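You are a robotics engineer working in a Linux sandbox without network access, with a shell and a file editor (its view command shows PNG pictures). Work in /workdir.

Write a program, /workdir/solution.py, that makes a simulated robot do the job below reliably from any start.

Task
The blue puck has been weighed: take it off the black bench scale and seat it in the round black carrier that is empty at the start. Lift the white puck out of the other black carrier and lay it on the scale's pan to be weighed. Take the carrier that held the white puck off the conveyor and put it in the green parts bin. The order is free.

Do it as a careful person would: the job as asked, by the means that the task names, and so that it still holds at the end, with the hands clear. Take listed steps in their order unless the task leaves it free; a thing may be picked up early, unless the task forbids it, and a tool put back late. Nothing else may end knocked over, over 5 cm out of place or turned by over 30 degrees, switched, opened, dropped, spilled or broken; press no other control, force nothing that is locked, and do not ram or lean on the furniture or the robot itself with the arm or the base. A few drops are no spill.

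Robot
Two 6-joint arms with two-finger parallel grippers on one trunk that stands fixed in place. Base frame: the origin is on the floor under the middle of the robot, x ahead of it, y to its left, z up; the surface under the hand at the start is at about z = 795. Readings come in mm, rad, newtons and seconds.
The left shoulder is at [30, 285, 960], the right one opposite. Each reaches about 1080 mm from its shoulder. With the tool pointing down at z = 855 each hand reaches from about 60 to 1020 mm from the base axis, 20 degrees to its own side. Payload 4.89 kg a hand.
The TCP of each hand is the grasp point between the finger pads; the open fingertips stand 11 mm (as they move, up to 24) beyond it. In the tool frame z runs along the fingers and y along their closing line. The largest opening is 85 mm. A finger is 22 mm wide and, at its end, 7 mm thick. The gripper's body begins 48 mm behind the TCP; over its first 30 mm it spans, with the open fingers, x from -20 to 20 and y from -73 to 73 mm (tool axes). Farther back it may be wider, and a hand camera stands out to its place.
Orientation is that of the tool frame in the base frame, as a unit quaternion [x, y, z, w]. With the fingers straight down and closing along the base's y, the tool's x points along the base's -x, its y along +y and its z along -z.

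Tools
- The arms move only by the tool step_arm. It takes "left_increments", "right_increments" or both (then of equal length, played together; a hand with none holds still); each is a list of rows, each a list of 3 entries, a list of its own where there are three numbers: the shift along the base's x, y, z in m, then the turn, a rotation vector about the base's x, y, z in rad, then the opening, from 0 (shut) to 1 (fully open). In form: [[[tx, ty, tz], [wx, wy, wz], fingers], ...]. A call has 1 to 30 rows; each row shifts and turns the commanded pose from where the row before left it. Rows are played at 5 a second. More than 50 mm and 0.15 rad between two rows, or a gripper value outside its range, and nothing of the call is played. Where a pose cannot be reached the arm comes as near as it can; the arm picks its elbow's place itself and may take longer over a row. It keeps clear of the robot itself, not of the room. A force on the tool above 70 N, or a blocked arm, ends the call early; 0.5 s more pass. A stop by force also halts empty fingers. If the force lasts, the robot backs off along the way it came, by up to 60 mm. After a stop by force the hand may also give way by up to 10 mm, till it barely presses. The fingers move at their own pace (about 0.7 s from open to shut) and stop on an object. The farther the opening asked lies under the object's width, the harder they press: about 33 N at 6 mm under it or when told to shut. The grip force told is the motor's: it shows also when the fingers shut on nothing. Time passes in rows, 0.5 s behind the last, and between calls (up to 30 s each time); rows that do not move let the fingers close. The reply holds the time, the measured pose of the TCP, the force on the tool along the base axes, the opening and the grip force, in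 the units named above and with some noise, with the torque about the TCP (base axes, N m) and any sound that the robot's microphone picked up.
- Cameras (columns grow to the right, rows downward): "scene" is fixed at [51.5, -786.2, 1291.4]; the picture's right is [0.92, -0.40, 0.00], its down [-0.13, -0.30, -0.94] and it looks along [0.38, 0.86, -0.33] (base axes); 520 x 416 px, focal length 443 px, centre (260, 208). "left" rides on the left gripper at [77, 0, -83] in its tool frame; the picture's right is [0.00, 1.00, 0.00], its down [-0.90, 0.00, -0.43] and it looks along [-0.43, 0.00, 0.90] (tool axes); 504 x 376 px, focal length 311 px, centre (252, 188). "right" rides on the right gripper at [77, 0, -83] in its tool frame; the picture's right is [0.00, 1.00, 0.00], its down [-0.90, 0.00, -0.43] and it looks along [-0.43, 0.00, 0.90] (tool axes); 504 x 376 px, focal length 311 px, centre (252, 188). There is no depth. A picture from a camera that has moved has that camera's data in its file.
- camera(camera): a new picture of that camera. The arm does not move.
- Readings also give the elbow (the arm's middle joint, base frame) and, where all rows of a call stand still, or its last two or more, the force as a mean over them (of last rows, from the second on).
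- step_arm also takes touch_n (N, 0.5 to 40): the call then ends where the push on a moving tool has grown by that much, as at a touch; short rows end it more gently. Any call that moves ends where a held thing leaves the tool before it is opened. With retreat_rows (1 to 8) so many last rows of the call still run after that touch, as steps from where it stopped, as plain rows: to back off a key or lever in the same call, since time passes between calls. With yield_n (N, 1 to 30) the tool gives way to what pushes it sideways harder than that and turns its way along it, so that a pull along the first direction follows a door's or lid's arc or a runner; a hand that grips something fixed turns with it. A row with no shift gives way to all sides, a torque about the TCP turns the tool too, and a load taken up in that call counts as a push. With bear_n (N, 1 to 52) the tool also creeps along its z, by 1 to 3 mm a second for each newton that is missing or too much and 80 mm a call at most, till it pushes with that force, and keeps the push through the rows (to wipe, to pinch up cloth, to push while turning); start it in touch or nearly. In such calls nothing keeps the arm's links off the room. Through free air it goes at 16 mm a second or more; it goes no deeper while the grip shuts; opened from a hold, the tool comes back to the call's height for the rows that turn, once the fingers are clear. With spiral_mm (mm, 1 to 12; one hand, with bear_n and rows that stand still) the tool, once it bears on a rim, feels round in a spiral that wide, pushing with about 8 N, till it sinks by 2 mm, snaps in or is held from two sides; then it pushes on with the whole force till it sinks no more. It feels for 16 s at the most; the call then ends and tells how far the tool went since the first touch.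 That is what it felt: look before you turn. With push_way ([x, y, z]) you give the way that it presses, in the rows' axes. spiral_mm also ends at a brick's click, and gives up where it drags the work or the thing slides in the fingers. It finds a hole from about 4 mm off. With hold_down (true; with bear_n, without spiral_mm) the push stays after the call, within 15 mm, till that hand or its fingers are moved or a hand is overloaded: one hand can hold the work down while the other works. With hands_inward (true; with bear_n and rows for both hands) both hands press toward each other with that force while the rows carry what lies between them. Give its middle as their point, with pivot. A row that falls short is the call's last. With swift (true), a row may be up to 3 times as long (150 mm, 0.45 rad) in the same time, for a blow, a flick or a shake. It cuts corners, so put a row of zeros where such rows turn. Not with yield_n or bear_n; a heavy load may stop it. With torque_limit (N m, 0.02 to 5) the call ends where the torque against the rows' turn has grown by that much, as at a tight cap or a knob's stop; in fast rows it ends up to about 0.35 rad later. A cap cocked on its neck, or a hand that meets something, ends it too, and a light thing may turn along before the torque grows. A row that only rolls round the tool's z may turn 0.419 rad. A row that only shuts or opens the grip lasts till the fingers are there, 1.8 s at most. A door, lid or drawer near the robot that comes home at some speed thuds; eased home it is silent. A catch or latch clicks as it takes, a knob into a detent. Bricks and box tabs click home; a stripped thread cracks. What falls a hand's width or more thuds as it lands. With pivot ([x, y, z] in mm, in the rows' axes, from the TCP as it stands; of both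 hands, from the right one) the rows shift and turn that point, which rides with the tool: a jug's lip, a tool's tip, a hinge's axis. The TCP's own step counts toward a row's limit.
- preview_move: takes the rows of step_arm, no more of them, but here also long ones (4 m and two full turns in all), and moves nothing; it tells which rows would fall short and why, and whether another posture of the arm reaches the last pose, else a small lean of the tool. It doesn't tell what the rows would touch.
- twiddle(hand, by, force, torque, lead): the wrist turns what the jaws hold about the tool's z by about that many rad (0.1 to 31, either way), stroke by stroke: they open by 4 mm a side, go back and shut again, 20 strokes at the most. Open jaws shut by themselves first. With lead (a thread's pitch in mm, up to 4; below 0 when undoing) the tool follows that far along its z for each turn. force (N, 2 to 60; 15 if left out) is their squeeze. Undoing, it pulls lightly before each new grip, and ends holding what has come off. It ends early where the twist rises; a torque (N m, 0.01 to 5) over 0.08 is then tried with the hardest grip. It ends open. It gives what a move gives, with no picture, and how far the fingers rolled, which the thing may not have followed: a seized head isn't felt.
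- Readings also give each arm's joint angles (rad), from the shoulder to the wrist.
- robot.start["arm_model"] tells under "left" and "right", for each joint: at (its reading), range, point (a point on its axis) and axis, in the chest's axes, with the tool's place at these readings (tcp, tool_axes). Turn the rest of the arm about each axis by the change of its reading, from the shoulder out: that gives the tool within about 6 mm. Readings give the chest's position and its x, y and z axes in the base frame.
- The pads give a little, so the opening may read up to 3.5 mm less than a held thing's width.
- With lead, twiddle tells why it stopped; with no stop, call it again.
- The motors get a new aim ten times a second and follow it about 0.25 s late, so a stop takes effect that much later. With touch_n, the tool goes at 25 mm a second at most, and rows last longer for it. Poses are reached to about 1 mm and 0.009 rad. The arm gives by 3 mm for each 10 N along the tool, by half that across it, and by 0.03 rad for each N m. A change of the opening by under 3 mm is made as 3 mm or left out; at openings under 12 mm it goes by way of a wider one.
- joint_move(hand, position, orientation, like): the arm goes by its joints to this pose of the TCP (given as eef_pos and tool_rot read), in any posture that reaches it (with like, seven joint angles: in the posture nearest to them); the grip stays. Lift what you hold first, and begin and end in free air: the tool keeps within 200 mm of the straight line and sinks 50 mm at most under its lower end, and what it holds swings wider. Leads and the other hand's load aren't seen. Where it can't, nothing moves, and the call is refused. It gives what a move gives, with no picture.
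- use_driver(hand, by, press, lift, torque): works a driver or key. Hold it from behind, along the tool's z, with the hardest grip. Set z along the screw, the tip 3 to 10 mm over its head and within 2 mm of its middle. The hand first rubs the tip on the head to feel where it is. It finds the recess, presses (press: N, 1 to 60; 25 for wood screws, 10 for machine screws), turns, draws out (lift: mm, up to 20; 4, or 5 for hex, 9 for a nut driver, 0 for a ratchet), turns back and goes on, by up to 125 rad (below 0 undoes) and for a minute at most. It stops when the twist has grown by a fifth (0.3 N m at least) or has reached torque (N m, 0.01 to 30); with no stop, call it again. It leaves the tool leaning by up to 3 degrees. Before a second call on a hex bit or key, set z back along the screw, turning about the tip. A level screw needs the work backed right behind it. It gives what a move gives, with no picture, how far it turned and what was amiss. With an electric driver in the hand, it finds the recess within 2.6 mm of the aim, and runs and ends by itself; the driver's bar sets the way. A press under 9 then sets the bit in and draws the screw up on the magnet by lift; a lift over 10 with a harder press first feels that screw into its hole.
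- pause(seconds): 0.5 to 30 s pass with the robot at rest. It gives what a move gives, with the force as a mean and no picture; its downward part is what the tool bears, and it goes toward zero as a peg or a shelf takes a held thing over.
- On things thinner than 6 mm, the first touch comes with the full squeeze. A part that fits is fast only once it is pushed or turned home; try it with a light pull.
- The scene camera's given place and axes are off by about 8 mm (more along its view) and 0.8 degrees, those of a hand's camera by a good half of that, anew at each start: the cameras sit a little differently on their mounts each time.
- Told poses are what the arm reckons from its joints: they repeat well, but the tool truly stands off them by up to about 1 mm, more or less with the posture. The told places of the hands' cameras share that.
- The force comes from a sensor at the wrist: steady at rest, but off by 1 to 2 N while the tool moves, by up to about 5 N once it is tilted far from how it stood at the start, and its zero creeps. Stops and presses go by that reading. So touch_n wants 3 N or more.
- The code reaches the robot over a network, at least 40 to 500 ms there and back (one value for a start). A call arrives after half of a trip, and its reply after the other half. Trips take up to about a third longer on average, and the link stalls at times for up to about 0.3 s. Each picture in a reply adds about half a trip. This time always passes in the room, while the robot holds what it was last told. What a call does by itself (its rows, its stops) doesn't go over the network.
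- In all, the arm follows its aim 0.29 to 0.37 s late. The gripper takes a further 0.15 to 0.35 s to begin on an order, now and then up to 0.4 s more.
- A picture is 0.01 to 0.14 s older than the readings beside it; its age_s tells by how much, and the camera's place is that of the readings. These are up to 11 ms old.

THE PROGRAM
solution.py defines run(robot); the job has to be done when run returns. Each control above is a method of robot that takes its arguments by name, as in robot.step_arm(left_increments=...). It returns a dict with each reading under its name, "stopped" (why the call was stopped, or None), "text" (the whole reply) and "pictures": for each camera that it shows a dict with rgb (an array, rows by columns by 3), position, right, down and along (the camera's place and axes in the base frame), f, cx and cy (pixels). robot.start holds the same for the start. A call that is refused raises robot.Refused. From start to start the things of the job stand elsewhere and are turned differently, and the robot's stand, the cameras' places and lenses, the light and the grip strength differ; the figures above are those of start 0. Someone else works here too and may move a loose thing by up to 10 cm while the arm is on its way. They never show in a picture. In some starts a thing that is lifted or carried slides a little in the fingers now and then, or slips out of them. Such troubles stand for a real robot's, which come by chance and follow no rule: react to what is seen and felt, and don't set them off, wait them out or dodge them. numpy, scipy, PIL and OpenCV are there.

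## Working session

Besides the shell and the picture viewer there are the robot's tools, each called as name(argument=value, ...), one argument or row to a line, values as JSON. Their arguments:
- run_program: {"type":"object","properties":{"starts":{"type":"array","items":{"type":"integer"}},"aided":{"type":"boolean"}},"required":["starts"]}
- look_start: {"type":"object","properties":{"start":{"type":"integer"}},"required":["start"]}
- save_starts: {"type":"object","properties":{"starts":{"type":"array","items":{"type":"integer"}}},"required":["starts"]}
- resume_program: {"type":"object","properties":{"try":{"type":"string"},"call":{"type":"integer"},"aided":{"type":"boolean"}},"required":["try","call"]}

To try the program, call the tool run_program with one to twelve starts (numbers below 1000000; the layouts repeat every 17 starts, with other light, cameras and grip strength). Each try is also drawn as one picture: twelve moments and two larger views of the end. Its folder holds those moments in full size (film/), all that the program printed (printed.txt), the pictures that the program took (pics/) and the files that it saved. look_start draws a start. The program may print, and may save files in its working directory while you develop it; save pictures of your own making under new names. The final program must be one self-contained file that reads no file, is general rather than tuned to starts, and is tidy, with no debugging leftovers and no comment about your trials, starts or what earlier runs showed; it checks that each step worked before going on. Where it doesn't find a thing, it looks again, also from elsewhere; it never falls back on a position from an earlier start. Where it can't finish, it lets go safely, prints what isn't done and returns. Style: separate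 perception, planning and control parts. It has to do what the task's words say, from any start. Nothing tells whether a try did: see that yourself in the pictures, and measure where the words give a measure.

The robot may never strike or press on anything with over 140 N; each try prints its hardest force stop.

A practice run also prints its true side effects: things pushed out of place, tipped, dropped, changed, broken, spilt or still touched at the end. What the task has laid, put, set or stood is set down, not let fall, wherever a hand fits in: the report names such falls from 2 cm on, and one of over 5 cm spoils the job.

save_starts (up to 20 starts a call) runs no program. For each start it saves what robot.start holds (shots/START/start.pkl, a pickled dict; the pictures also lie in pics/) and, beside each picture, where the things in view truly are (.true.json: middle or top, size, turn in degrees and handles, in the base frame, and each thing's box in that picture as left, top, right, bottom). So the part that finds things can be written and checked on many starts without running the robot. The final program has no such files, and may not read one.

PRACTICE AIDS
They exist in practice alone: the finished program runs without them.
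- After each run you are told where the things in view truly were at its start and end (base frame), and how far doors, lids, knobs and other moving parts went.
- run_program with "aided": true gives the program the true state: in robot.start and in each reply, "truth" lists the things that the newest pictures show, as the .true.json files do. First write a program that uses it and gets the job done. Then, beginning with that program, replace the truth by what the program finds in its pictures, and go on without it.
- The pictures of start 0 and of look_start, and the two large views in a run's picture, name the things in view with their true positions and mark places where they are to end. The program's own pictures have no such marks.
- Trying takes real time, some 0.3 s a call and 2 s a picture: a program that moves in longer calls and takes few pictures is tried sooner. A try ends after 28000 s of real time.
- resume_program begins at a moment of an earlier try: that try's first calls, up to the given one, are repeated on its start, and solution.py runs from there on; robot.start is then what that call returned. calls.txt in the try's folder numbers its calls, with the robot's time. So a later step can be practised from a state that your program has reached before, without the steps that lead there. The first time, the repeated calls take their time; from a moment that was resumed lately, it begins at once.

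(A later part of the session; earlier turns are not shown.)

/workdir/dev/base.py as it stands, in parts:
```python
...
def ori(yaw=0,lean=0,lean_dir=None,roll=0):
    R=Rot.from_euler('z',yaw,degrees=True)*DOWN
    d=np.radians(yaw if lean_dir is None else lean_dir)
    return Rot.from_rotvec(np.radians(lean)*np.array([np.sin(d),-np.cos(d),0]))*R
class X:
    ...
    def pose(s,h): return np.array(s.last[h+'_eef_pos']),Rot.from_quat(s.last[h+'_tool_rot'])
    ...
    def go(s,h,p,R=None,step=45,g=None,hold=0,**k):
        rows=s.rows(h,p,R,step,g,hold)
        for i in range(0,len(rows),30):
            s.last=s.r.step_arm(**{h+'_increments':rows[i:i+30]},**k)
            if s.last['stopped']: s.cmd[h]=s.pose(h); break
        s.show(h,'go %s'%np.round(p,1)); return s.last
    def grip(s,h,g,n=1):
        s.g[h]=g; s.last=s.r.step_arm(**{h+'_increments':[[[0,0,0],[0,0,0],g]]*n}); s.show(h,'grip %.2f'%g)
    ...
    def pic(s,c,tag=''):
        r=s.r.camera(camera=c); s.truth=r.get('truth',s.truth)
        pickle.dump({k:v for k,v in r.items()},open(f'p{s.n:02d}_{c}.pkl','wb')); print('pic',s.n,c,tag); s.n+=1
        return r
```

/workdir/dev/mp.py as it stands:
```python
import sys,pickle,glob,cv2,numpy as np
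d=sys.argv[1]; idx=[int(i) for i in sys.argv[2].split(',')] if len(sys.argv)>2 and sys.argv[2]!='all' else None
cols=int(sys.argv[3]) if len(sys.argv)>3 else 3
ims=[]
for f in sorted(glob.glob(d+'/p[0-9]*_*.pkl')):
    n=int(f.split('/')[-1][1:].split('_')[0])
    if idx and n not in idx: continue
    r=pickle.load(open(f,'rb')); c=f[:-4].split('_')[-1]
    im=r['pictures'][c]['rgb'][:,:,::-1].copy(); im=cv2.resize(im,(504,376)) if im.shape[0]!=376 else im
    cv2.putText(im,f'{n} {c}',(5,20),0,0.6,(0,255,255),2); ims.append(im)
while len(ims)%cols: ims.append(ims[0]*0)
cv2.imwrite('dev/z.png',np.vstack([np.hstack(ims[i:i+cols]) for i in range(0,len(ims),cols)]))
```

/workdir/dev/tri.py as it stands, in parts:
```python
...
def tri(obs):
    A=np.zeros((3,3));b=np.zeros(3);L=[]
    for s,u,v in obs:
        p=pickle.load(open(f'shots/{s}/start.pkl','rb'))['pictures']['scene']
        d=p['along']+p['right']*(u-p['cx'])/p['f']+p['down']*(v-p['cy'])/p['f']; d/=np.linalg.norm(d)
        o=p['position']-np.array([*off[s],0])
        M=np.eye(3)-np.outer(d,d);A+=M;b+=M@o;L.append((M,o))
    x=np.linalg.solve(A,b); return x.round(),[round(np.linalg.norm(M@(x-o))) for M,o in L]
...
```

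resume_program(
  try="002_start15",
  call=39,
  aided=true,
)

```text
start 15: the program ran to its end; ended at 125 s after 42 calls; force stops 0; side effects: carrier is still touched; picture: runs/003_start15/film.png
truly, at the start (base frame, mm): puck middle [588.0, -135.0, 822.0], turned -90.0 degrees; carrier top [370.0, -190.0, 803.0], turned -78.0 degrees; puck middle [896.0, 114.0, 963.0], turned -90.0 degrees; bench scale pan top [588.0, -135.0, 813.0], turned -90.0 degrees; puck carrier middle [896.0, 114.0, 952.0], turned -90.0 degrees; good bin top [414.0, 150.0, 799.0], turned 107.0 degrees; bench scale tare button middle [484.0, -190.0, 814.0], slid to -0.0 (shut 0.0, open 2.0); parts bin middle [414.0, 150.0, 857.0], turned 107.0 degrees; puck carrier middle [370.0, -190.0, 801.0], turned -78.0 degrees; bench scale middle [570.0, -135.0, 804.0], turned -90.0 degrees; start button middle [789.0, -355.0, 874.0], slid to -0.0 (shut 0.0, open 4.0)
truly, at the end (base frame, mm): puck middle [370.0, -190.0, 812.0], turned -90.0 degrees; carrier top [370.0, -190.0, 803.0], turned -78.0 degrees; puck middle [589.0, -135.0, 822.0], turned -90.0 degrees; bench scale pan top [588.0, -135.0, 813.0], turned -90.0 degrees; puck carrier middle [456.0, 149.0, 1073.0], turned 91.0 degrees; good bin top [414.0, 150.0, 799.0], turned 107.0 degrees; parts bin middle [414.0, 150.0, 857.0], turned 107.0 degrees; bench scale tare button middle [484.0, -190.0, 814.0], slid to -0.0 (shut 0.0, open 2.0); puck carrier middle [370.0, -190.0, 801.0], turned -78.0 degrees; bench scale middle [570.0, -135.0, 804.0], turned -90.0 degrees
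truly, parts that move: bench scale tare button slides from 0 (shut) to 2 (open) mm: -0 at the start, -0 to -0 on the way, -0 at the end; start button slides from 0 (shut) to 4 (open) mm: -0 at the start, -0 to -0 on the way, -0 at the end; stop button slides from 0 (shut) to 4 (open) mm: -0 at the start, -0 to -0 on the way, -0 at the end; direction switch turns from -30 (shut) to 30 (open) degrees: -30 at the start, -30 to -30 on the way, -30 at the end; reset button slides from 0 (shut) to 4 (open) mm: -0 at the start, -0 to -0 on the way, -0 at the end; camera hold switch turns from -30 (shut) to 30 (open) degrees: -30 at the start, -30 to -30 on the way, -30 at the end
2 43.1 stop 
pause left t 87.0 [851.2, 114.5, 978.6] [-0.707, 0.707, 0.002, -0.004] F [0.5, -0.1, 0.1] T [-0.01, 0.04, 0.0] open 11.2 42.8 stop 
pic 7 left 
   TRUTH [('puck', [370.0, -190.0, 812.0], 0), ('puck', [589.0, -135.0, 822.0], 0), ('puck carrier', [895.0, 115.0, 952.0], 0), ('puck carrier', [370.0, -190.0, 801.0], 0)]
go [ 850.6  114.9 1007.4] left t 89.8 [851.2, 114.9, 1007.0] [-0.707, 0.707, 0.003, -0.004] F [-1.1, -0.3, -1.0] T [0.04, -0.12, -0.01] open 11.2 42.9 stop 
pause left t 91.3 [851.1, 114.9, 1007.2] [-0.707, 0.707, 0.003, -0.004] F [-0.8, 0.0, -1.0] T [0.0, -0.07, -0.01] open 11.2 42.7 stop 
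pic 8 left 
   TRUTH [('puck', [370.0, -190.0, 812.0], 0), ('puck', [589.0, -135.0, 822.0], 0), ('puck carrier', [895.0, 115.0, 981.0], 0), ('puck carrier', [370.0, -190.0, 801.0], 0)]
pause left t 102.9 [851.1, 114.9, 1007.2] [-0.707, 0.707, 0.003, -0.004] F [-0.6, -0.1, -0.7] T [0.02, -0.05, 0.0] open 11.2 42.5 stop 
pic 9 left 
   TRUTH [('puck', [370.0, -190.0, 812.0], 0), ('puck', [589.0, -135.0, 822.0], 0), ('puck carrier', [895.0, 115.0, 980.0], 0), ('puck carrier', [370.0, -190.0, 801.0], 0)]
pic 10 scene 
go [ 500  150 1100] left t 108.1 [500.5, 149.2, 1099.7] [0.708, -0.707, -0.001, 0.003] F [0.1, 0.3, -0.2] T [-0.03, 0.05, -0.01] open 11.2 42.4 stop 
go [ 500  150 1100] left t 111.5 [500.7, 149.1, 1099.6] [0.001, 1.0, 0.004, -0.003] F [-0.4, 0.1, -0.4] T [0.02, -0.06, -0.01] open 11.2 43.0 stop 
pause left t 113.0 [501.0, 149.3, 1099.9] [0.0, 1.0, 0.003, -0.003] F [-0.2, 0.3, -0.7] T [0.0, -0.03, 0.0] open 11.2 42.7 stop 
pic 11 left 
   TRUTH [('puck', [370.0, -190.0, 812.0], 0), ('puck', [589.0, -135.0, 822.0], 0), ('puck carrier', [501.0, 105.0, 1074.0], 0), ('parts bin', [414.0, 150.0, 857.0], 0), ('puck carrier', [370.0, -190.0, 801.0], 0)]
go [ 420 -350 1180] right t 115.3 [420.8, -349.6, 1179.8] [-0.001, 1.0, -0.001, -0.001] F [-1.2, -0.7, -0.6] T [0.12, -0.19, -0.01] open 85.2 0.2 stop 
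go [ 440 -130 1170] right t 118.8 [440.2, -130.5, 1170.9] [0.001, 0.709, 0.705, -0.001] F [-1.8, 0.1, 0.6] T [0.0, -0.05, -0.2] open 85.2 0.1 stop 
pic 12 right 
go [ 500  150 1100] left t 123.8 [499.8, 149.5, 1100.0] [0.707, 0.708, 0.004, 0.002] F [0.6, 0.1, -1.3] T [-0.01, 0.03, 0.02] open 11.2 42.6 stop 
pic 13 right 
pic 14 left 
   TRUTH [('puck', [370.0, -190.0, 812.0], 0), ('puck', [589.0, -135.0, 822.0], 0), ('puck carrier', [456.0, 149.0, 1073.0], 0), ('parts bin', [414.0, 150.0, 857.0], 0), ('puck carrier', [370.0, -190.0, 801.0], 0)]
```

```bash
cd /workdir; cut -c1-230 runs/003_start15/printed.txt | head -28; python3 dev/mp.py runs/003_start15 1,2,3,5,6,7,9,12,13
```

```text
go [ 896.  114. 1000.] left t 50.2 [896.1, 114.1, 1000.1] [0.0, 0.994, -0.002, 0.108] F [-0.1, -0.3, 0.9] T [0.02, 0.02, 0.03] open 85.2 0.1 stop 
go [895. 114. 974.] left t 52.0 [896.0, 114.2, 973.9] [-0.001, 0.994, -0.002, 0.108] F [-0.7, -0.2, 0.5] T [0.04, -0.1, 0.01] open 85.2 0.0 stop 
pic 0 left 
grip 0.00 left t 55.2 [895.5, 114.7, 975.5] [-0.001, 0.994, 0.0, 0.108] F [-0.7, -0.1, 3.7] T [0.02, -0.08, 0.03] open 76.0 42.1 stop 
pic 1 left 
go [ 896.  114. 1010.] left t 57.7 [896.4, 113.9, 1009.3] [-0.001, 0.994, 0.0, 0.108] F [-0.1, 0.3, -1.4] T [-0.04, -0.02, 0.0] open 76.0 42.2 stop 
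pause left t 59.2 [896.3, 114.0, 1009.2] [-0.001, 0.994, 0.0, 0.108] F [-0.2, 0.2, -1.5] T [-0.02, -0.04, 0.0] open 76.0 42.6 stop 
pic 2 left 
   TRUTH [('puck', [370.0, -190.0, 812.0], 0), ('puck', [896.0, 114.0, 997.0], 0), ('puck carrier', [896.0, 114.0, 952.0], 0), ('puck carrier', [370.0, -190.0, 801.0], 0)]
go [ 588. -135. 1010.] left t 62.8 [589.0, -135.2, 1009.0] [-0.001, 0.994, 0.0, 0.108] F [-0.3, 0.6, -0.7] T [-0.07, -0.02, 0.0] open 76.0 42.8 stop 
go [ 588. -135.  845.] left t 64.6 [588.7, -135.8, 845.0] [-0.001, 0.994, -0.001, 0.109] F [-0.5, 0.2, -0.9] T [-0.01, -0.05, 0.0] open 76.0 42.6 stop 
pic 3 left 
go [ 588. -135.  820.] left t 67.5 [588.5, -135.5, 834.9] [-0.001, 0.994, -0.001, 0.108] F [-0.6, 0.1, 0.9] T [-0.06, -0.06, 0.0] open 76.0 42.4 stop stopped in row 6 (left hand): the force on the tool changed by as much as was as
grip 1.00 left t 69.2 [588.5, -135.5, 835.0] [-0.001, 0.994, -0.001, 0.108] F [-0.6, -0.2, 1.3] T [0.03, -0.05, 0.02] open 84.8 0.2 stop 
go [ 588. -135. 1010.] left t 71.1 [588.4, -135.2, 1010.4] [0.0, 0.995, 0.001, 0.104] F [-0.4, 0.0, 0.2] T [-0.01, -0.06, 0.0] open 84.8 0.0 stop 
pic 4 left 
   TRUTH [('puck', [370.0, -190.0, 812.0], 0), ('puck', [589.0, -135.0, 822.0], 0), ('puck carrier', [896.0, 114.0, 952.0], 0), ('puck carrier', [370.0, -190.0, 801.0], 0), ('parts bin', [414.0, 150.0, 857.0], 0)]
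go [ 851.2  114.  1020. ] left t 75.2 [850.7, 114.4, 1019.7] [0.708, -0.706, 0.002, 0.001] F [0.3, 0.2, 0.6] T [-0.04, 0.02, 0.0] open 25.5 0.0 stop 
pic 5 left 
go [851.2 114.  987. ] left t 77.8 [851.0, 114.9, 986.7] [0.707, -0.707, 0.002, -0.001] F [0.6, 0.5, 0.5] T [-0.07, 0.07, 0.0] open 25.5 0.0 stop 
pic 6 left 
go [851.2 114.  965. ] left t 81.0 [850.6, 114.9, 977.4] [0.707, -0.707, 0.002, -0.001] F [-0.6, 0.3, 1.6] T [-0.03, -0.09, 0.0] open 25.5 0.1 stop stopped in row 7 (left hand): the force on the tool changed by as much as was aske
pause left t 82.5 [850.6, 114.9, 977.4] [0.707, -0.707, 0.002, -0.001] F [-0.4, 0.4, 1.5] T [-0.06, -0.07, 0.01] open 25.5 0.1 stop 
go [850.6 114.9 978.6] left t 83.8 [851.1, 114.5, 978.8] [-0.707, 0.707, 0.002, -0.004] F [0.8, -0.6, 0.3] T [0.1, 0.09, -0.01] open 25.5 0.1 stop 
grip 0.00 left t 85.6 [851.2, 114.5, 978.6] [-0.707, 0.707, 0.002, -0.004] F [0.6, -0.2, 0.2] T [0.0, 0.03, 0.0] open 11.2 43.1 stop 
pause left t 87.0 [851.2, 114.5, 978.6] [-0.707, 0.707, 0.002, -0.004] F [0.5, -0.1, 0.1] T [-0.01, 0.04, 0.0] open 11.2 42.8 stop 
pic 7 left 
   TRUTH [('puck', [370.0, -190.0, 812.0], 0), ('puck', [589.0, -135.0, 822.0], 0), ('puck carrier', [895.0, 115.0, 952.0], 0), ('puck carrier', [370.0, -190.0, 801.0], 0)]
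```

View /workdir/dev/z.png

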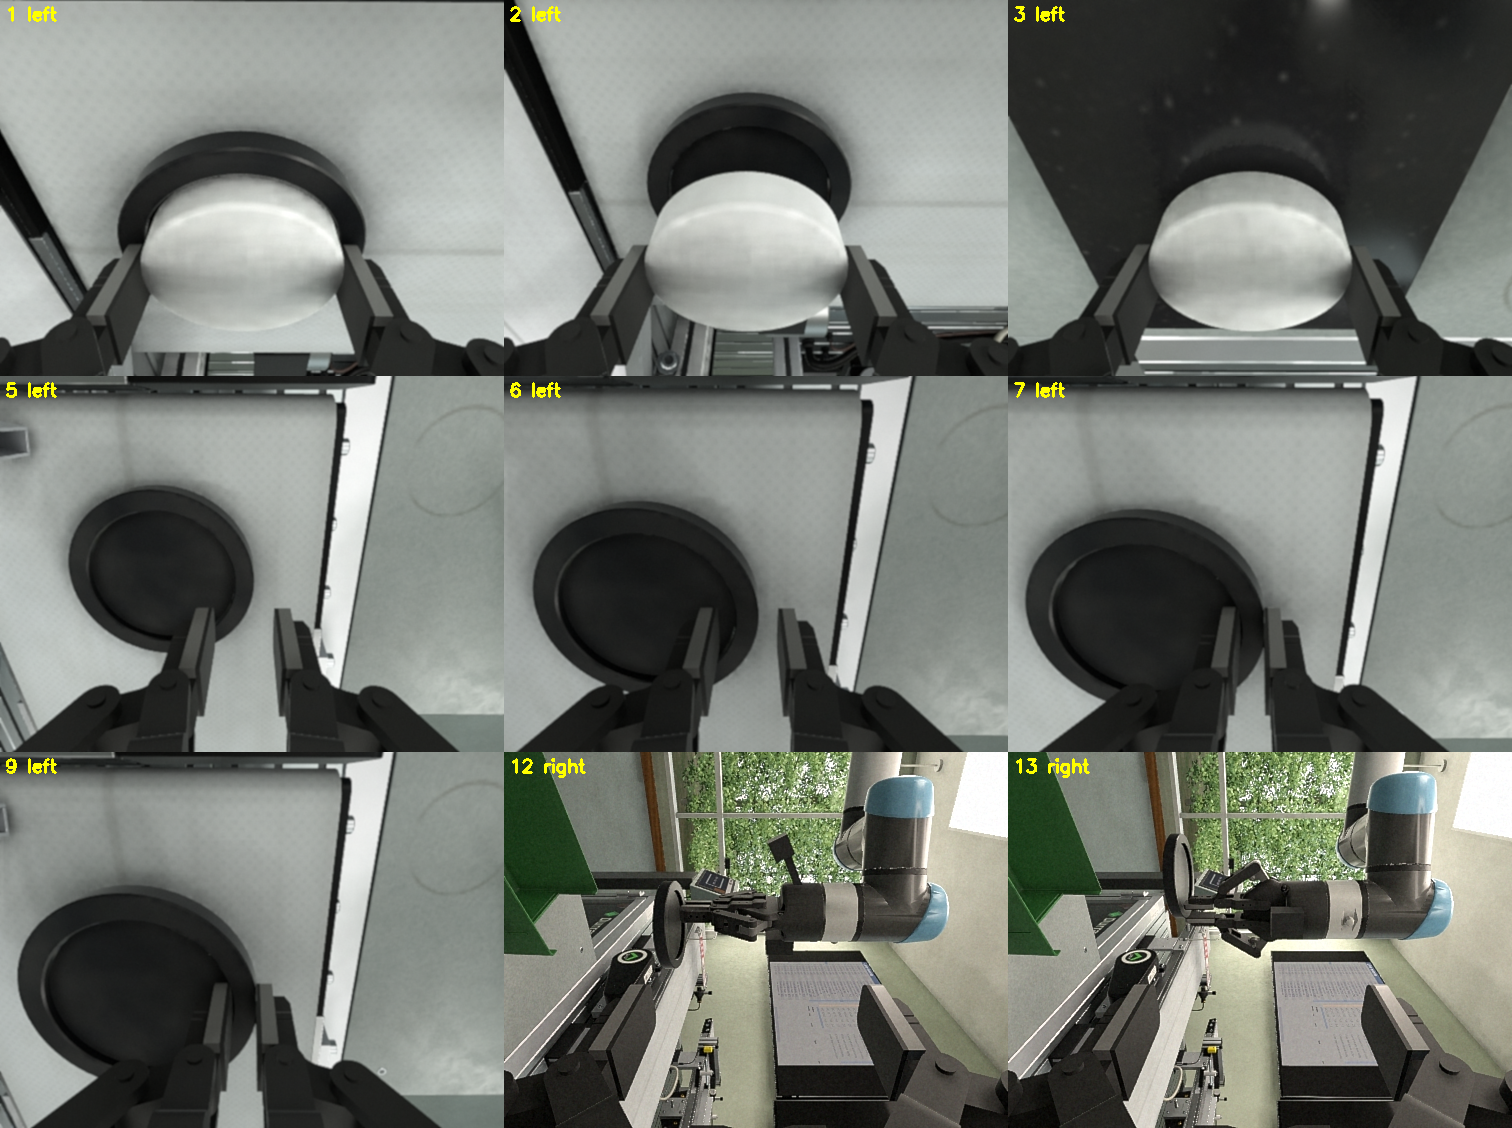

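```bash
cd /workdir; cat > dev/geom.py <<'E'
import pickle,cv2,numpy as np
from scipy.spatial.transform import Rotation as Rot
out=[]
for n,P,q,ax in [(12,[501.0,149.3,1099.9],[0,1,0.003,-0.003],0),(13,[499.8,149.5,1100],[0.707,0.708,0.004,0.002],1)]:
    p=pickle.load(open(f'runs/003_start15/p{n}_right.pkl','rb'))['pictures']['right']
    R=Rot.from_quat(q).as_matrix(); k=3.5
    a,z=np.meshgrid(np.arange(-120,120,1/k),np.arange(-190,50,1/k))
    T=np.zeros(a.shape+(3,)); T[...,ax]=a; T[...,2]=z
    X=T@R.T+P-p['position']
    u=p['cx']+p['f']*(X@p['right'])/(X@p['along']); v=p['cy']+p['f']*(X@p['down'])/(X@p['along'])
    im=cv2.remap(p['rgb'][:,:,::-1].copy(),(u-.5).astype('f4'),(v-.5).astype('f4'),cv2.INTER_CUBIC)
    im=(255*(im/255.)**0.55).astype(np.uint8)
    for g in range(-120,120,20):
        cv2.line(im,(int((g+120)*k),0),(int((g+120)*k),2000),(0,0,255),1); cv2.putText(im,str(g),(int((g+120)*k)+2,12),0,0.4,(0,0,255))
    for g in range(-180,50,20):
        cv2.line(im,(0,int((g+190)*k)),(2000,int((g+190)*k)),(0,0,255),1); cv2.putText(im,str(g),(2,int((g+190)*k)-2),0,0.4,(0,0,255))
    out.append(im)
cv2.imwrite('dev/z.png',np.hstack(out))
E
python3 dev/geom.py
```

```text
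(no output)
```

View /workdir/dev/z.png

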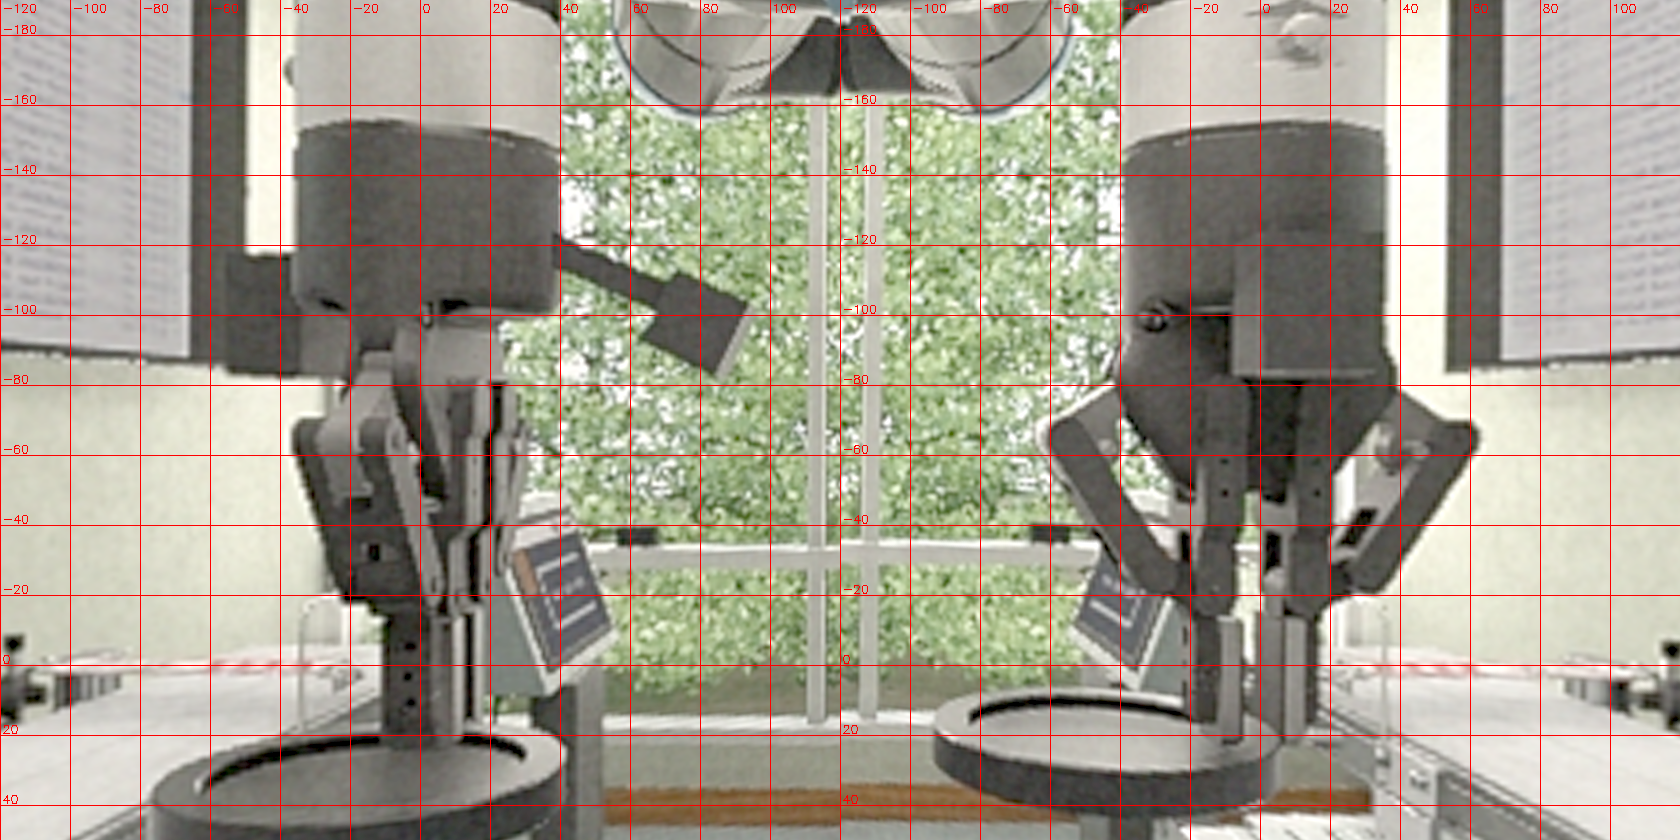

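```bash
cd /workdir
cat > dev/f.py <<'E'
import pickle,cv2,numpy as np,glob
from scipy.spatial.transform import Rotation as Rot
for s in [0,1,2,3,4,5]:
    st=pickle.load(open(f'shots/{s}/start.pkl','rb'))
    for h in ['left','right']:
        p=st['pictures'][h]; R=Rot.from_quat(st[h+'_tool_rot'])
        print(s,h,R.inv().apply(p['position']-st[h+'_eef_pos']).round(1),R.inv().apply(p['along']).round(4),R.inv().apply(p['right']).round(4),p['f'],st[h+'_opening'])
ims=[]
for f,c in [('runs/002_start15/p09_right.pkl','right'),('runs/003_start15/p04_left.pkl','left')]:
    im=pickle.load(open(f,'rb'))['pictures'][c]['rgb'][215:,:,::-1]
    im=(255*(im/255.)**0.6).astype(np.uint8)
    ims.append(cv2.resize(im,None,fx=3,fy=3,interpolation=cv2.INTER_CUBIC))
cv2.imwrite('dev/z.png',np.vstack(ims))
E
python3 dev/f.py
```

```text
0 left [ 76.9   0.2 -84. ] [-0.4303 -0.0015  0.9027] [-3.0e-04  1.0e+00  1.5e-03] 311.1 85.1
0 right [ 75.4   0.7 -83.5] [-4.300e-01 -2.000e-04  9.029e-01] [8.e-04 1.e+00 7.e-04] 311.1 85.1
1 left [ 76.8   0.1 -83.6] [-4.294e-01  5.000e-04  9.031e-01] [-0.0014  1.     -0.0012] 311.1 85.1
1 right [ 75.5   0.6 -83.3] [-4.284e-01 -2.000e-04  9.037e-01] [-3.e-04  1.e+00  2.e-04] 311.1 85.1
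2 left [ 77.   -0.1 -83.7] [-0.4312  0.      0.9023] [-5.e-04  1.e+00 -2.e-04] 311.1 85.3
2 right [ 77.9   0.5 -83.3] [-4.319e-01  5.000e-04  9.020e-01] [-5.e-04  1.e+00 -8.e-04] 311.1 85.3
3 left [ 76.7   0.2 -83.9] [-4.301e-01 -2.000e-04  9.027e-01] [0.0016 1.     0.001 ] 311.1 85.2
3 right [ 75.5  -0.7 -83.3] [-4.295e-01  6.000e-04  9.030e-01] [2.e-03 1.e+00 4.e-04] 311.1 85.2
4 left [ 77.1  -0.1 -83.9] [-4.290e-01  8.000e-04  9.033e-01] [-5.0e-04  1.0e+00 -1.2e-03] 311.1 85.1
4 right [ 78.    0.8 -83.5] [-4.288e-01 -1.000e-04  9.034e-01] [-1.5e-03  1.0e+00 -7.0e-04] 311.1 85.1
5 left [ 76.9  -0.2 -84.1] [-0.43    0.0032  0.9029] [ 0.0027  1.     -0.0023] 311.1 85.0
5 right [ 78.4  -0.5 -83.3] [-0.4294  0.0024  0.9032] [ 0.0014  1.     -0.0019] 311.1 85.0
```

View /workdir/dev/z.png

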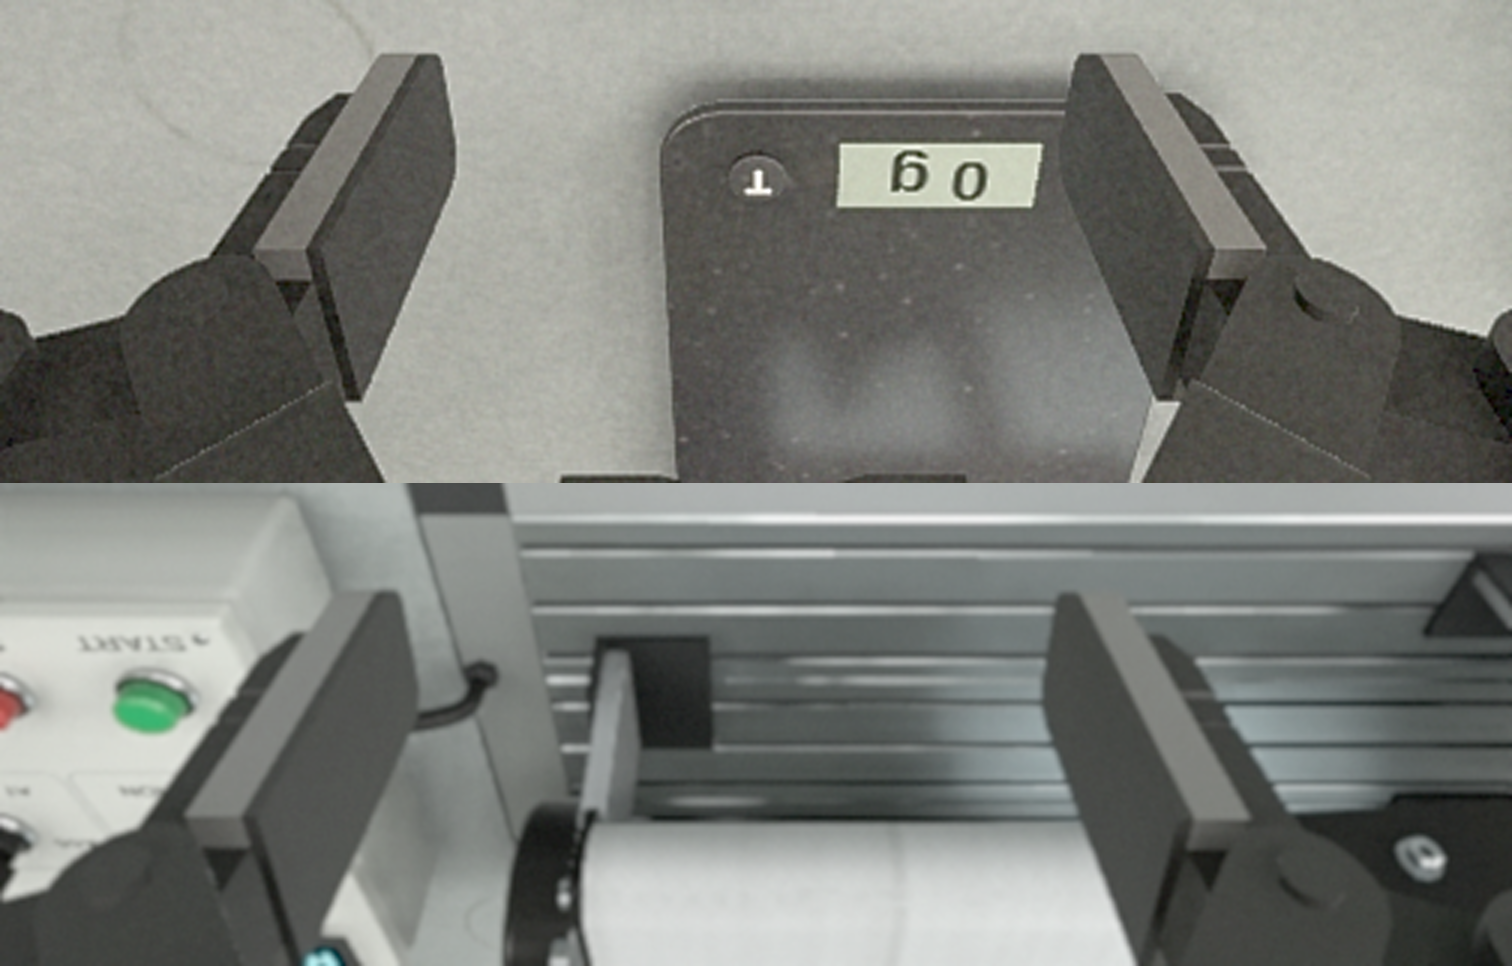

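```bash
cd /workdir; python3 - <<'E'
s=open('dev/base.py').read()
s=s.replace("pickle.dump({k:v for k,v in r.items()},open(f'p{s.n:02d}_{c}.pkl','wb')); print('pic',s.n,c,tag); s.n+=1",
"pickle.dump({**s.last,**r,'tag':tag},open(f'p{s.n:02d}_{c}.pkl','wb')); print('pic',s.n,c,tag,[(t['name'][:12],t.get('centre'),t.get('tilt')) for t in (s.truth or []) if t['name'] in ('puck','puck carrier','parts bin','bench scale')]); s.n+=1")
open('dev/base.py','w').write(s)
E
cat dev/base.py > solution.py; cat >> solution.py <<'E'
def get(x,name,near):
    c=[t for t in x.truth if t['name']==name]
    if not c: return None
    return min(c,key=lambda t:np.linalg.norm(np.array(t.get('centre',t.get('top')))-near))
def pos(x,name,near):
    t=get(x,name,near)
    if t is None: return np.array(near)
    p=np.array(t.get('centre',t.get('top')))
    if np.linalg.norm(p-near)>150 and near[0]!=500: return np.array(near)
    return p
def run(robot):
    x=X(robot)
    x.go('left',[400,300,1250],ori()); x.pic('left','survey')
    bin_=pos(x,'parts bin',np.array([500,250,857.]))
    x.go('right',[400,-220,1220],ori()); x.pic('right','survey')
    B=pos(x,'puck',np.array([500,-80,822.])); C=pos(x,'carrier',np.array([500,-300,803.]))
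    x.go('right',[C[0]+40,C[1],950],ori()); x.pic('right','carrier'); C=pos(x,'carrier',C)
    for z in (950,860):
        x.go('right',[B[0],B[1],z],ori()); x.pic('right','blue'); B0=B; B=pos(x,'puck',B)
    if np.linalg.norm(B-B0)>3: x.go('right',[B[0],B[1],860],ori())
    x.go('right',B+[0,0,9.5],ori(),step=8,touch_n=6); x.grip('right',0)
    x.go('right',B+[0,0,45],ori(),step=12); x.pic('right','held blue')
    for d,z in ((70,870),(0,840)):
        x.go('right',[C[0]+d,C[1],870],ori())
        if z<870: x.go('right',[C[0]+d,C[1],z],ori(),step=10)
        x.pic('right','held blue over carrier'); C=pos(x,'carrier',C)
    x.go('right',[C[0],C[1],840],ori())
    x.go('right',[C[0],C[1],812],ori(),step=4,touch_n=4); x.grip('right',1)
    x.go('right',[C[0]+20,C[1],920],ori()); x.pic('right','seated')
    x.go('right',[380,-430,1120],ori())
    x.go('left',[680,150,1230],ori(0,10)); x.pic('left','belt'); W=pos(x,'puck',np.array([846,164,963.]))
    R=ori(0,12)
    for z in (1080,1005):
        x.go('left',[W[0],W[1],z],R); x.pic('left','white'); W0=W; W=pos(x,'puck',W)
    if np.linalg.norm(W-W0)>3: x.go('left',[W[0],W[1],1005],R)
    x.go('left',W+[-1,0,12.5],R,step=8,touch_n=6); x.grip('left',0)
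    x.go('left',W+[0,0,50],R,step=12); x.pic('left','held white')
    x.go('left',[B[0]+60,B[1],1013],R); x.pic('left','held white over scale'); S=pos(x,'bench scale pan',B)
    x.go('left',[S[0],S[1],1013],R); x.go('left',[S[0],S[1],860],R); x.pic('left','held white low'); S=pos(x,'bench scale pan',S)
    x.go('left',[S[0],S[1],850],R)
    x.go('left',[S[0],S[1],825],R,step=4,touch_n=4); x.grip('left',1); x.go('left',[S[0],S[1],1030],ori()); x.pic('left','white on scale')
    x.go('left',[bin_[0]+20,bin_[1],1130],ori()); x.pic('left','bin'); bin_=pos(x,'parts bin',bin_)
    R=ori(90); K=W+[0,0,-11]
    for z in (1040,995):
        x.go('left',[K[0]-44.75,K[1],z],R,g=.3); x.pic('left','belt carrier'); K=pos(x,'puck carrier',K)
    x.go('left',[K[0]-44.75,K[1],988],R)
    x.go('left',[K[0]-44.75,K[1],968],R,step=3,touch_n=3); p,_=x.pose('left')
    x.go('left',p+[0,0,1],R); x.grip('left',0)
    x.go('left',p+[0,0,30],R,step=10); x.pic('left','held carrier')
    x.go('left',[bin_[0],bin_[1],1010],R); x.pic('left','held carrier over bin')
    t=get(x,'parts bin',bin_); bin_=np.array(t['centre']); yaw=(t['yaw']+45)%180-45
    R=ori(yaw); tilt=Rot.from_rotvec(R.apply([1,0,0])*np.radians(9))*Rot.from_rotvec(R.apply([0,1,0])*np.radians(3)); R2=tilt*R
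    c=np.array([0,-44.75,27.]); print('tilt check',R2.apply(c),R2.apply([85,0,-82]))
    mid=bin_+R.apply([0,-15,0])
    x.go('left',np.array([mid[0],mid[1],985])-R2.apply(c),R2); x.pic('left','held carrier over bin')
    x.go('left',np.array([mid[0],mid[1],835])-R2.apply(c),R2,step=25); x.pic('left','in bin')
    x.go('left',np.array([mid[0],mid[1],800])-R2.apply(c),R2,step=4,touch_n=3); x.pic('left','in bin')
    x.grip('left',.28); p,_=x.pose('left'); x.go('left',p+[0,0,160],R2); x.go('left',[bin_[0]+40,bin_[1],1100],ori(0),g=1); x.pic('left','binned')
E
```

```text
(no output)
```

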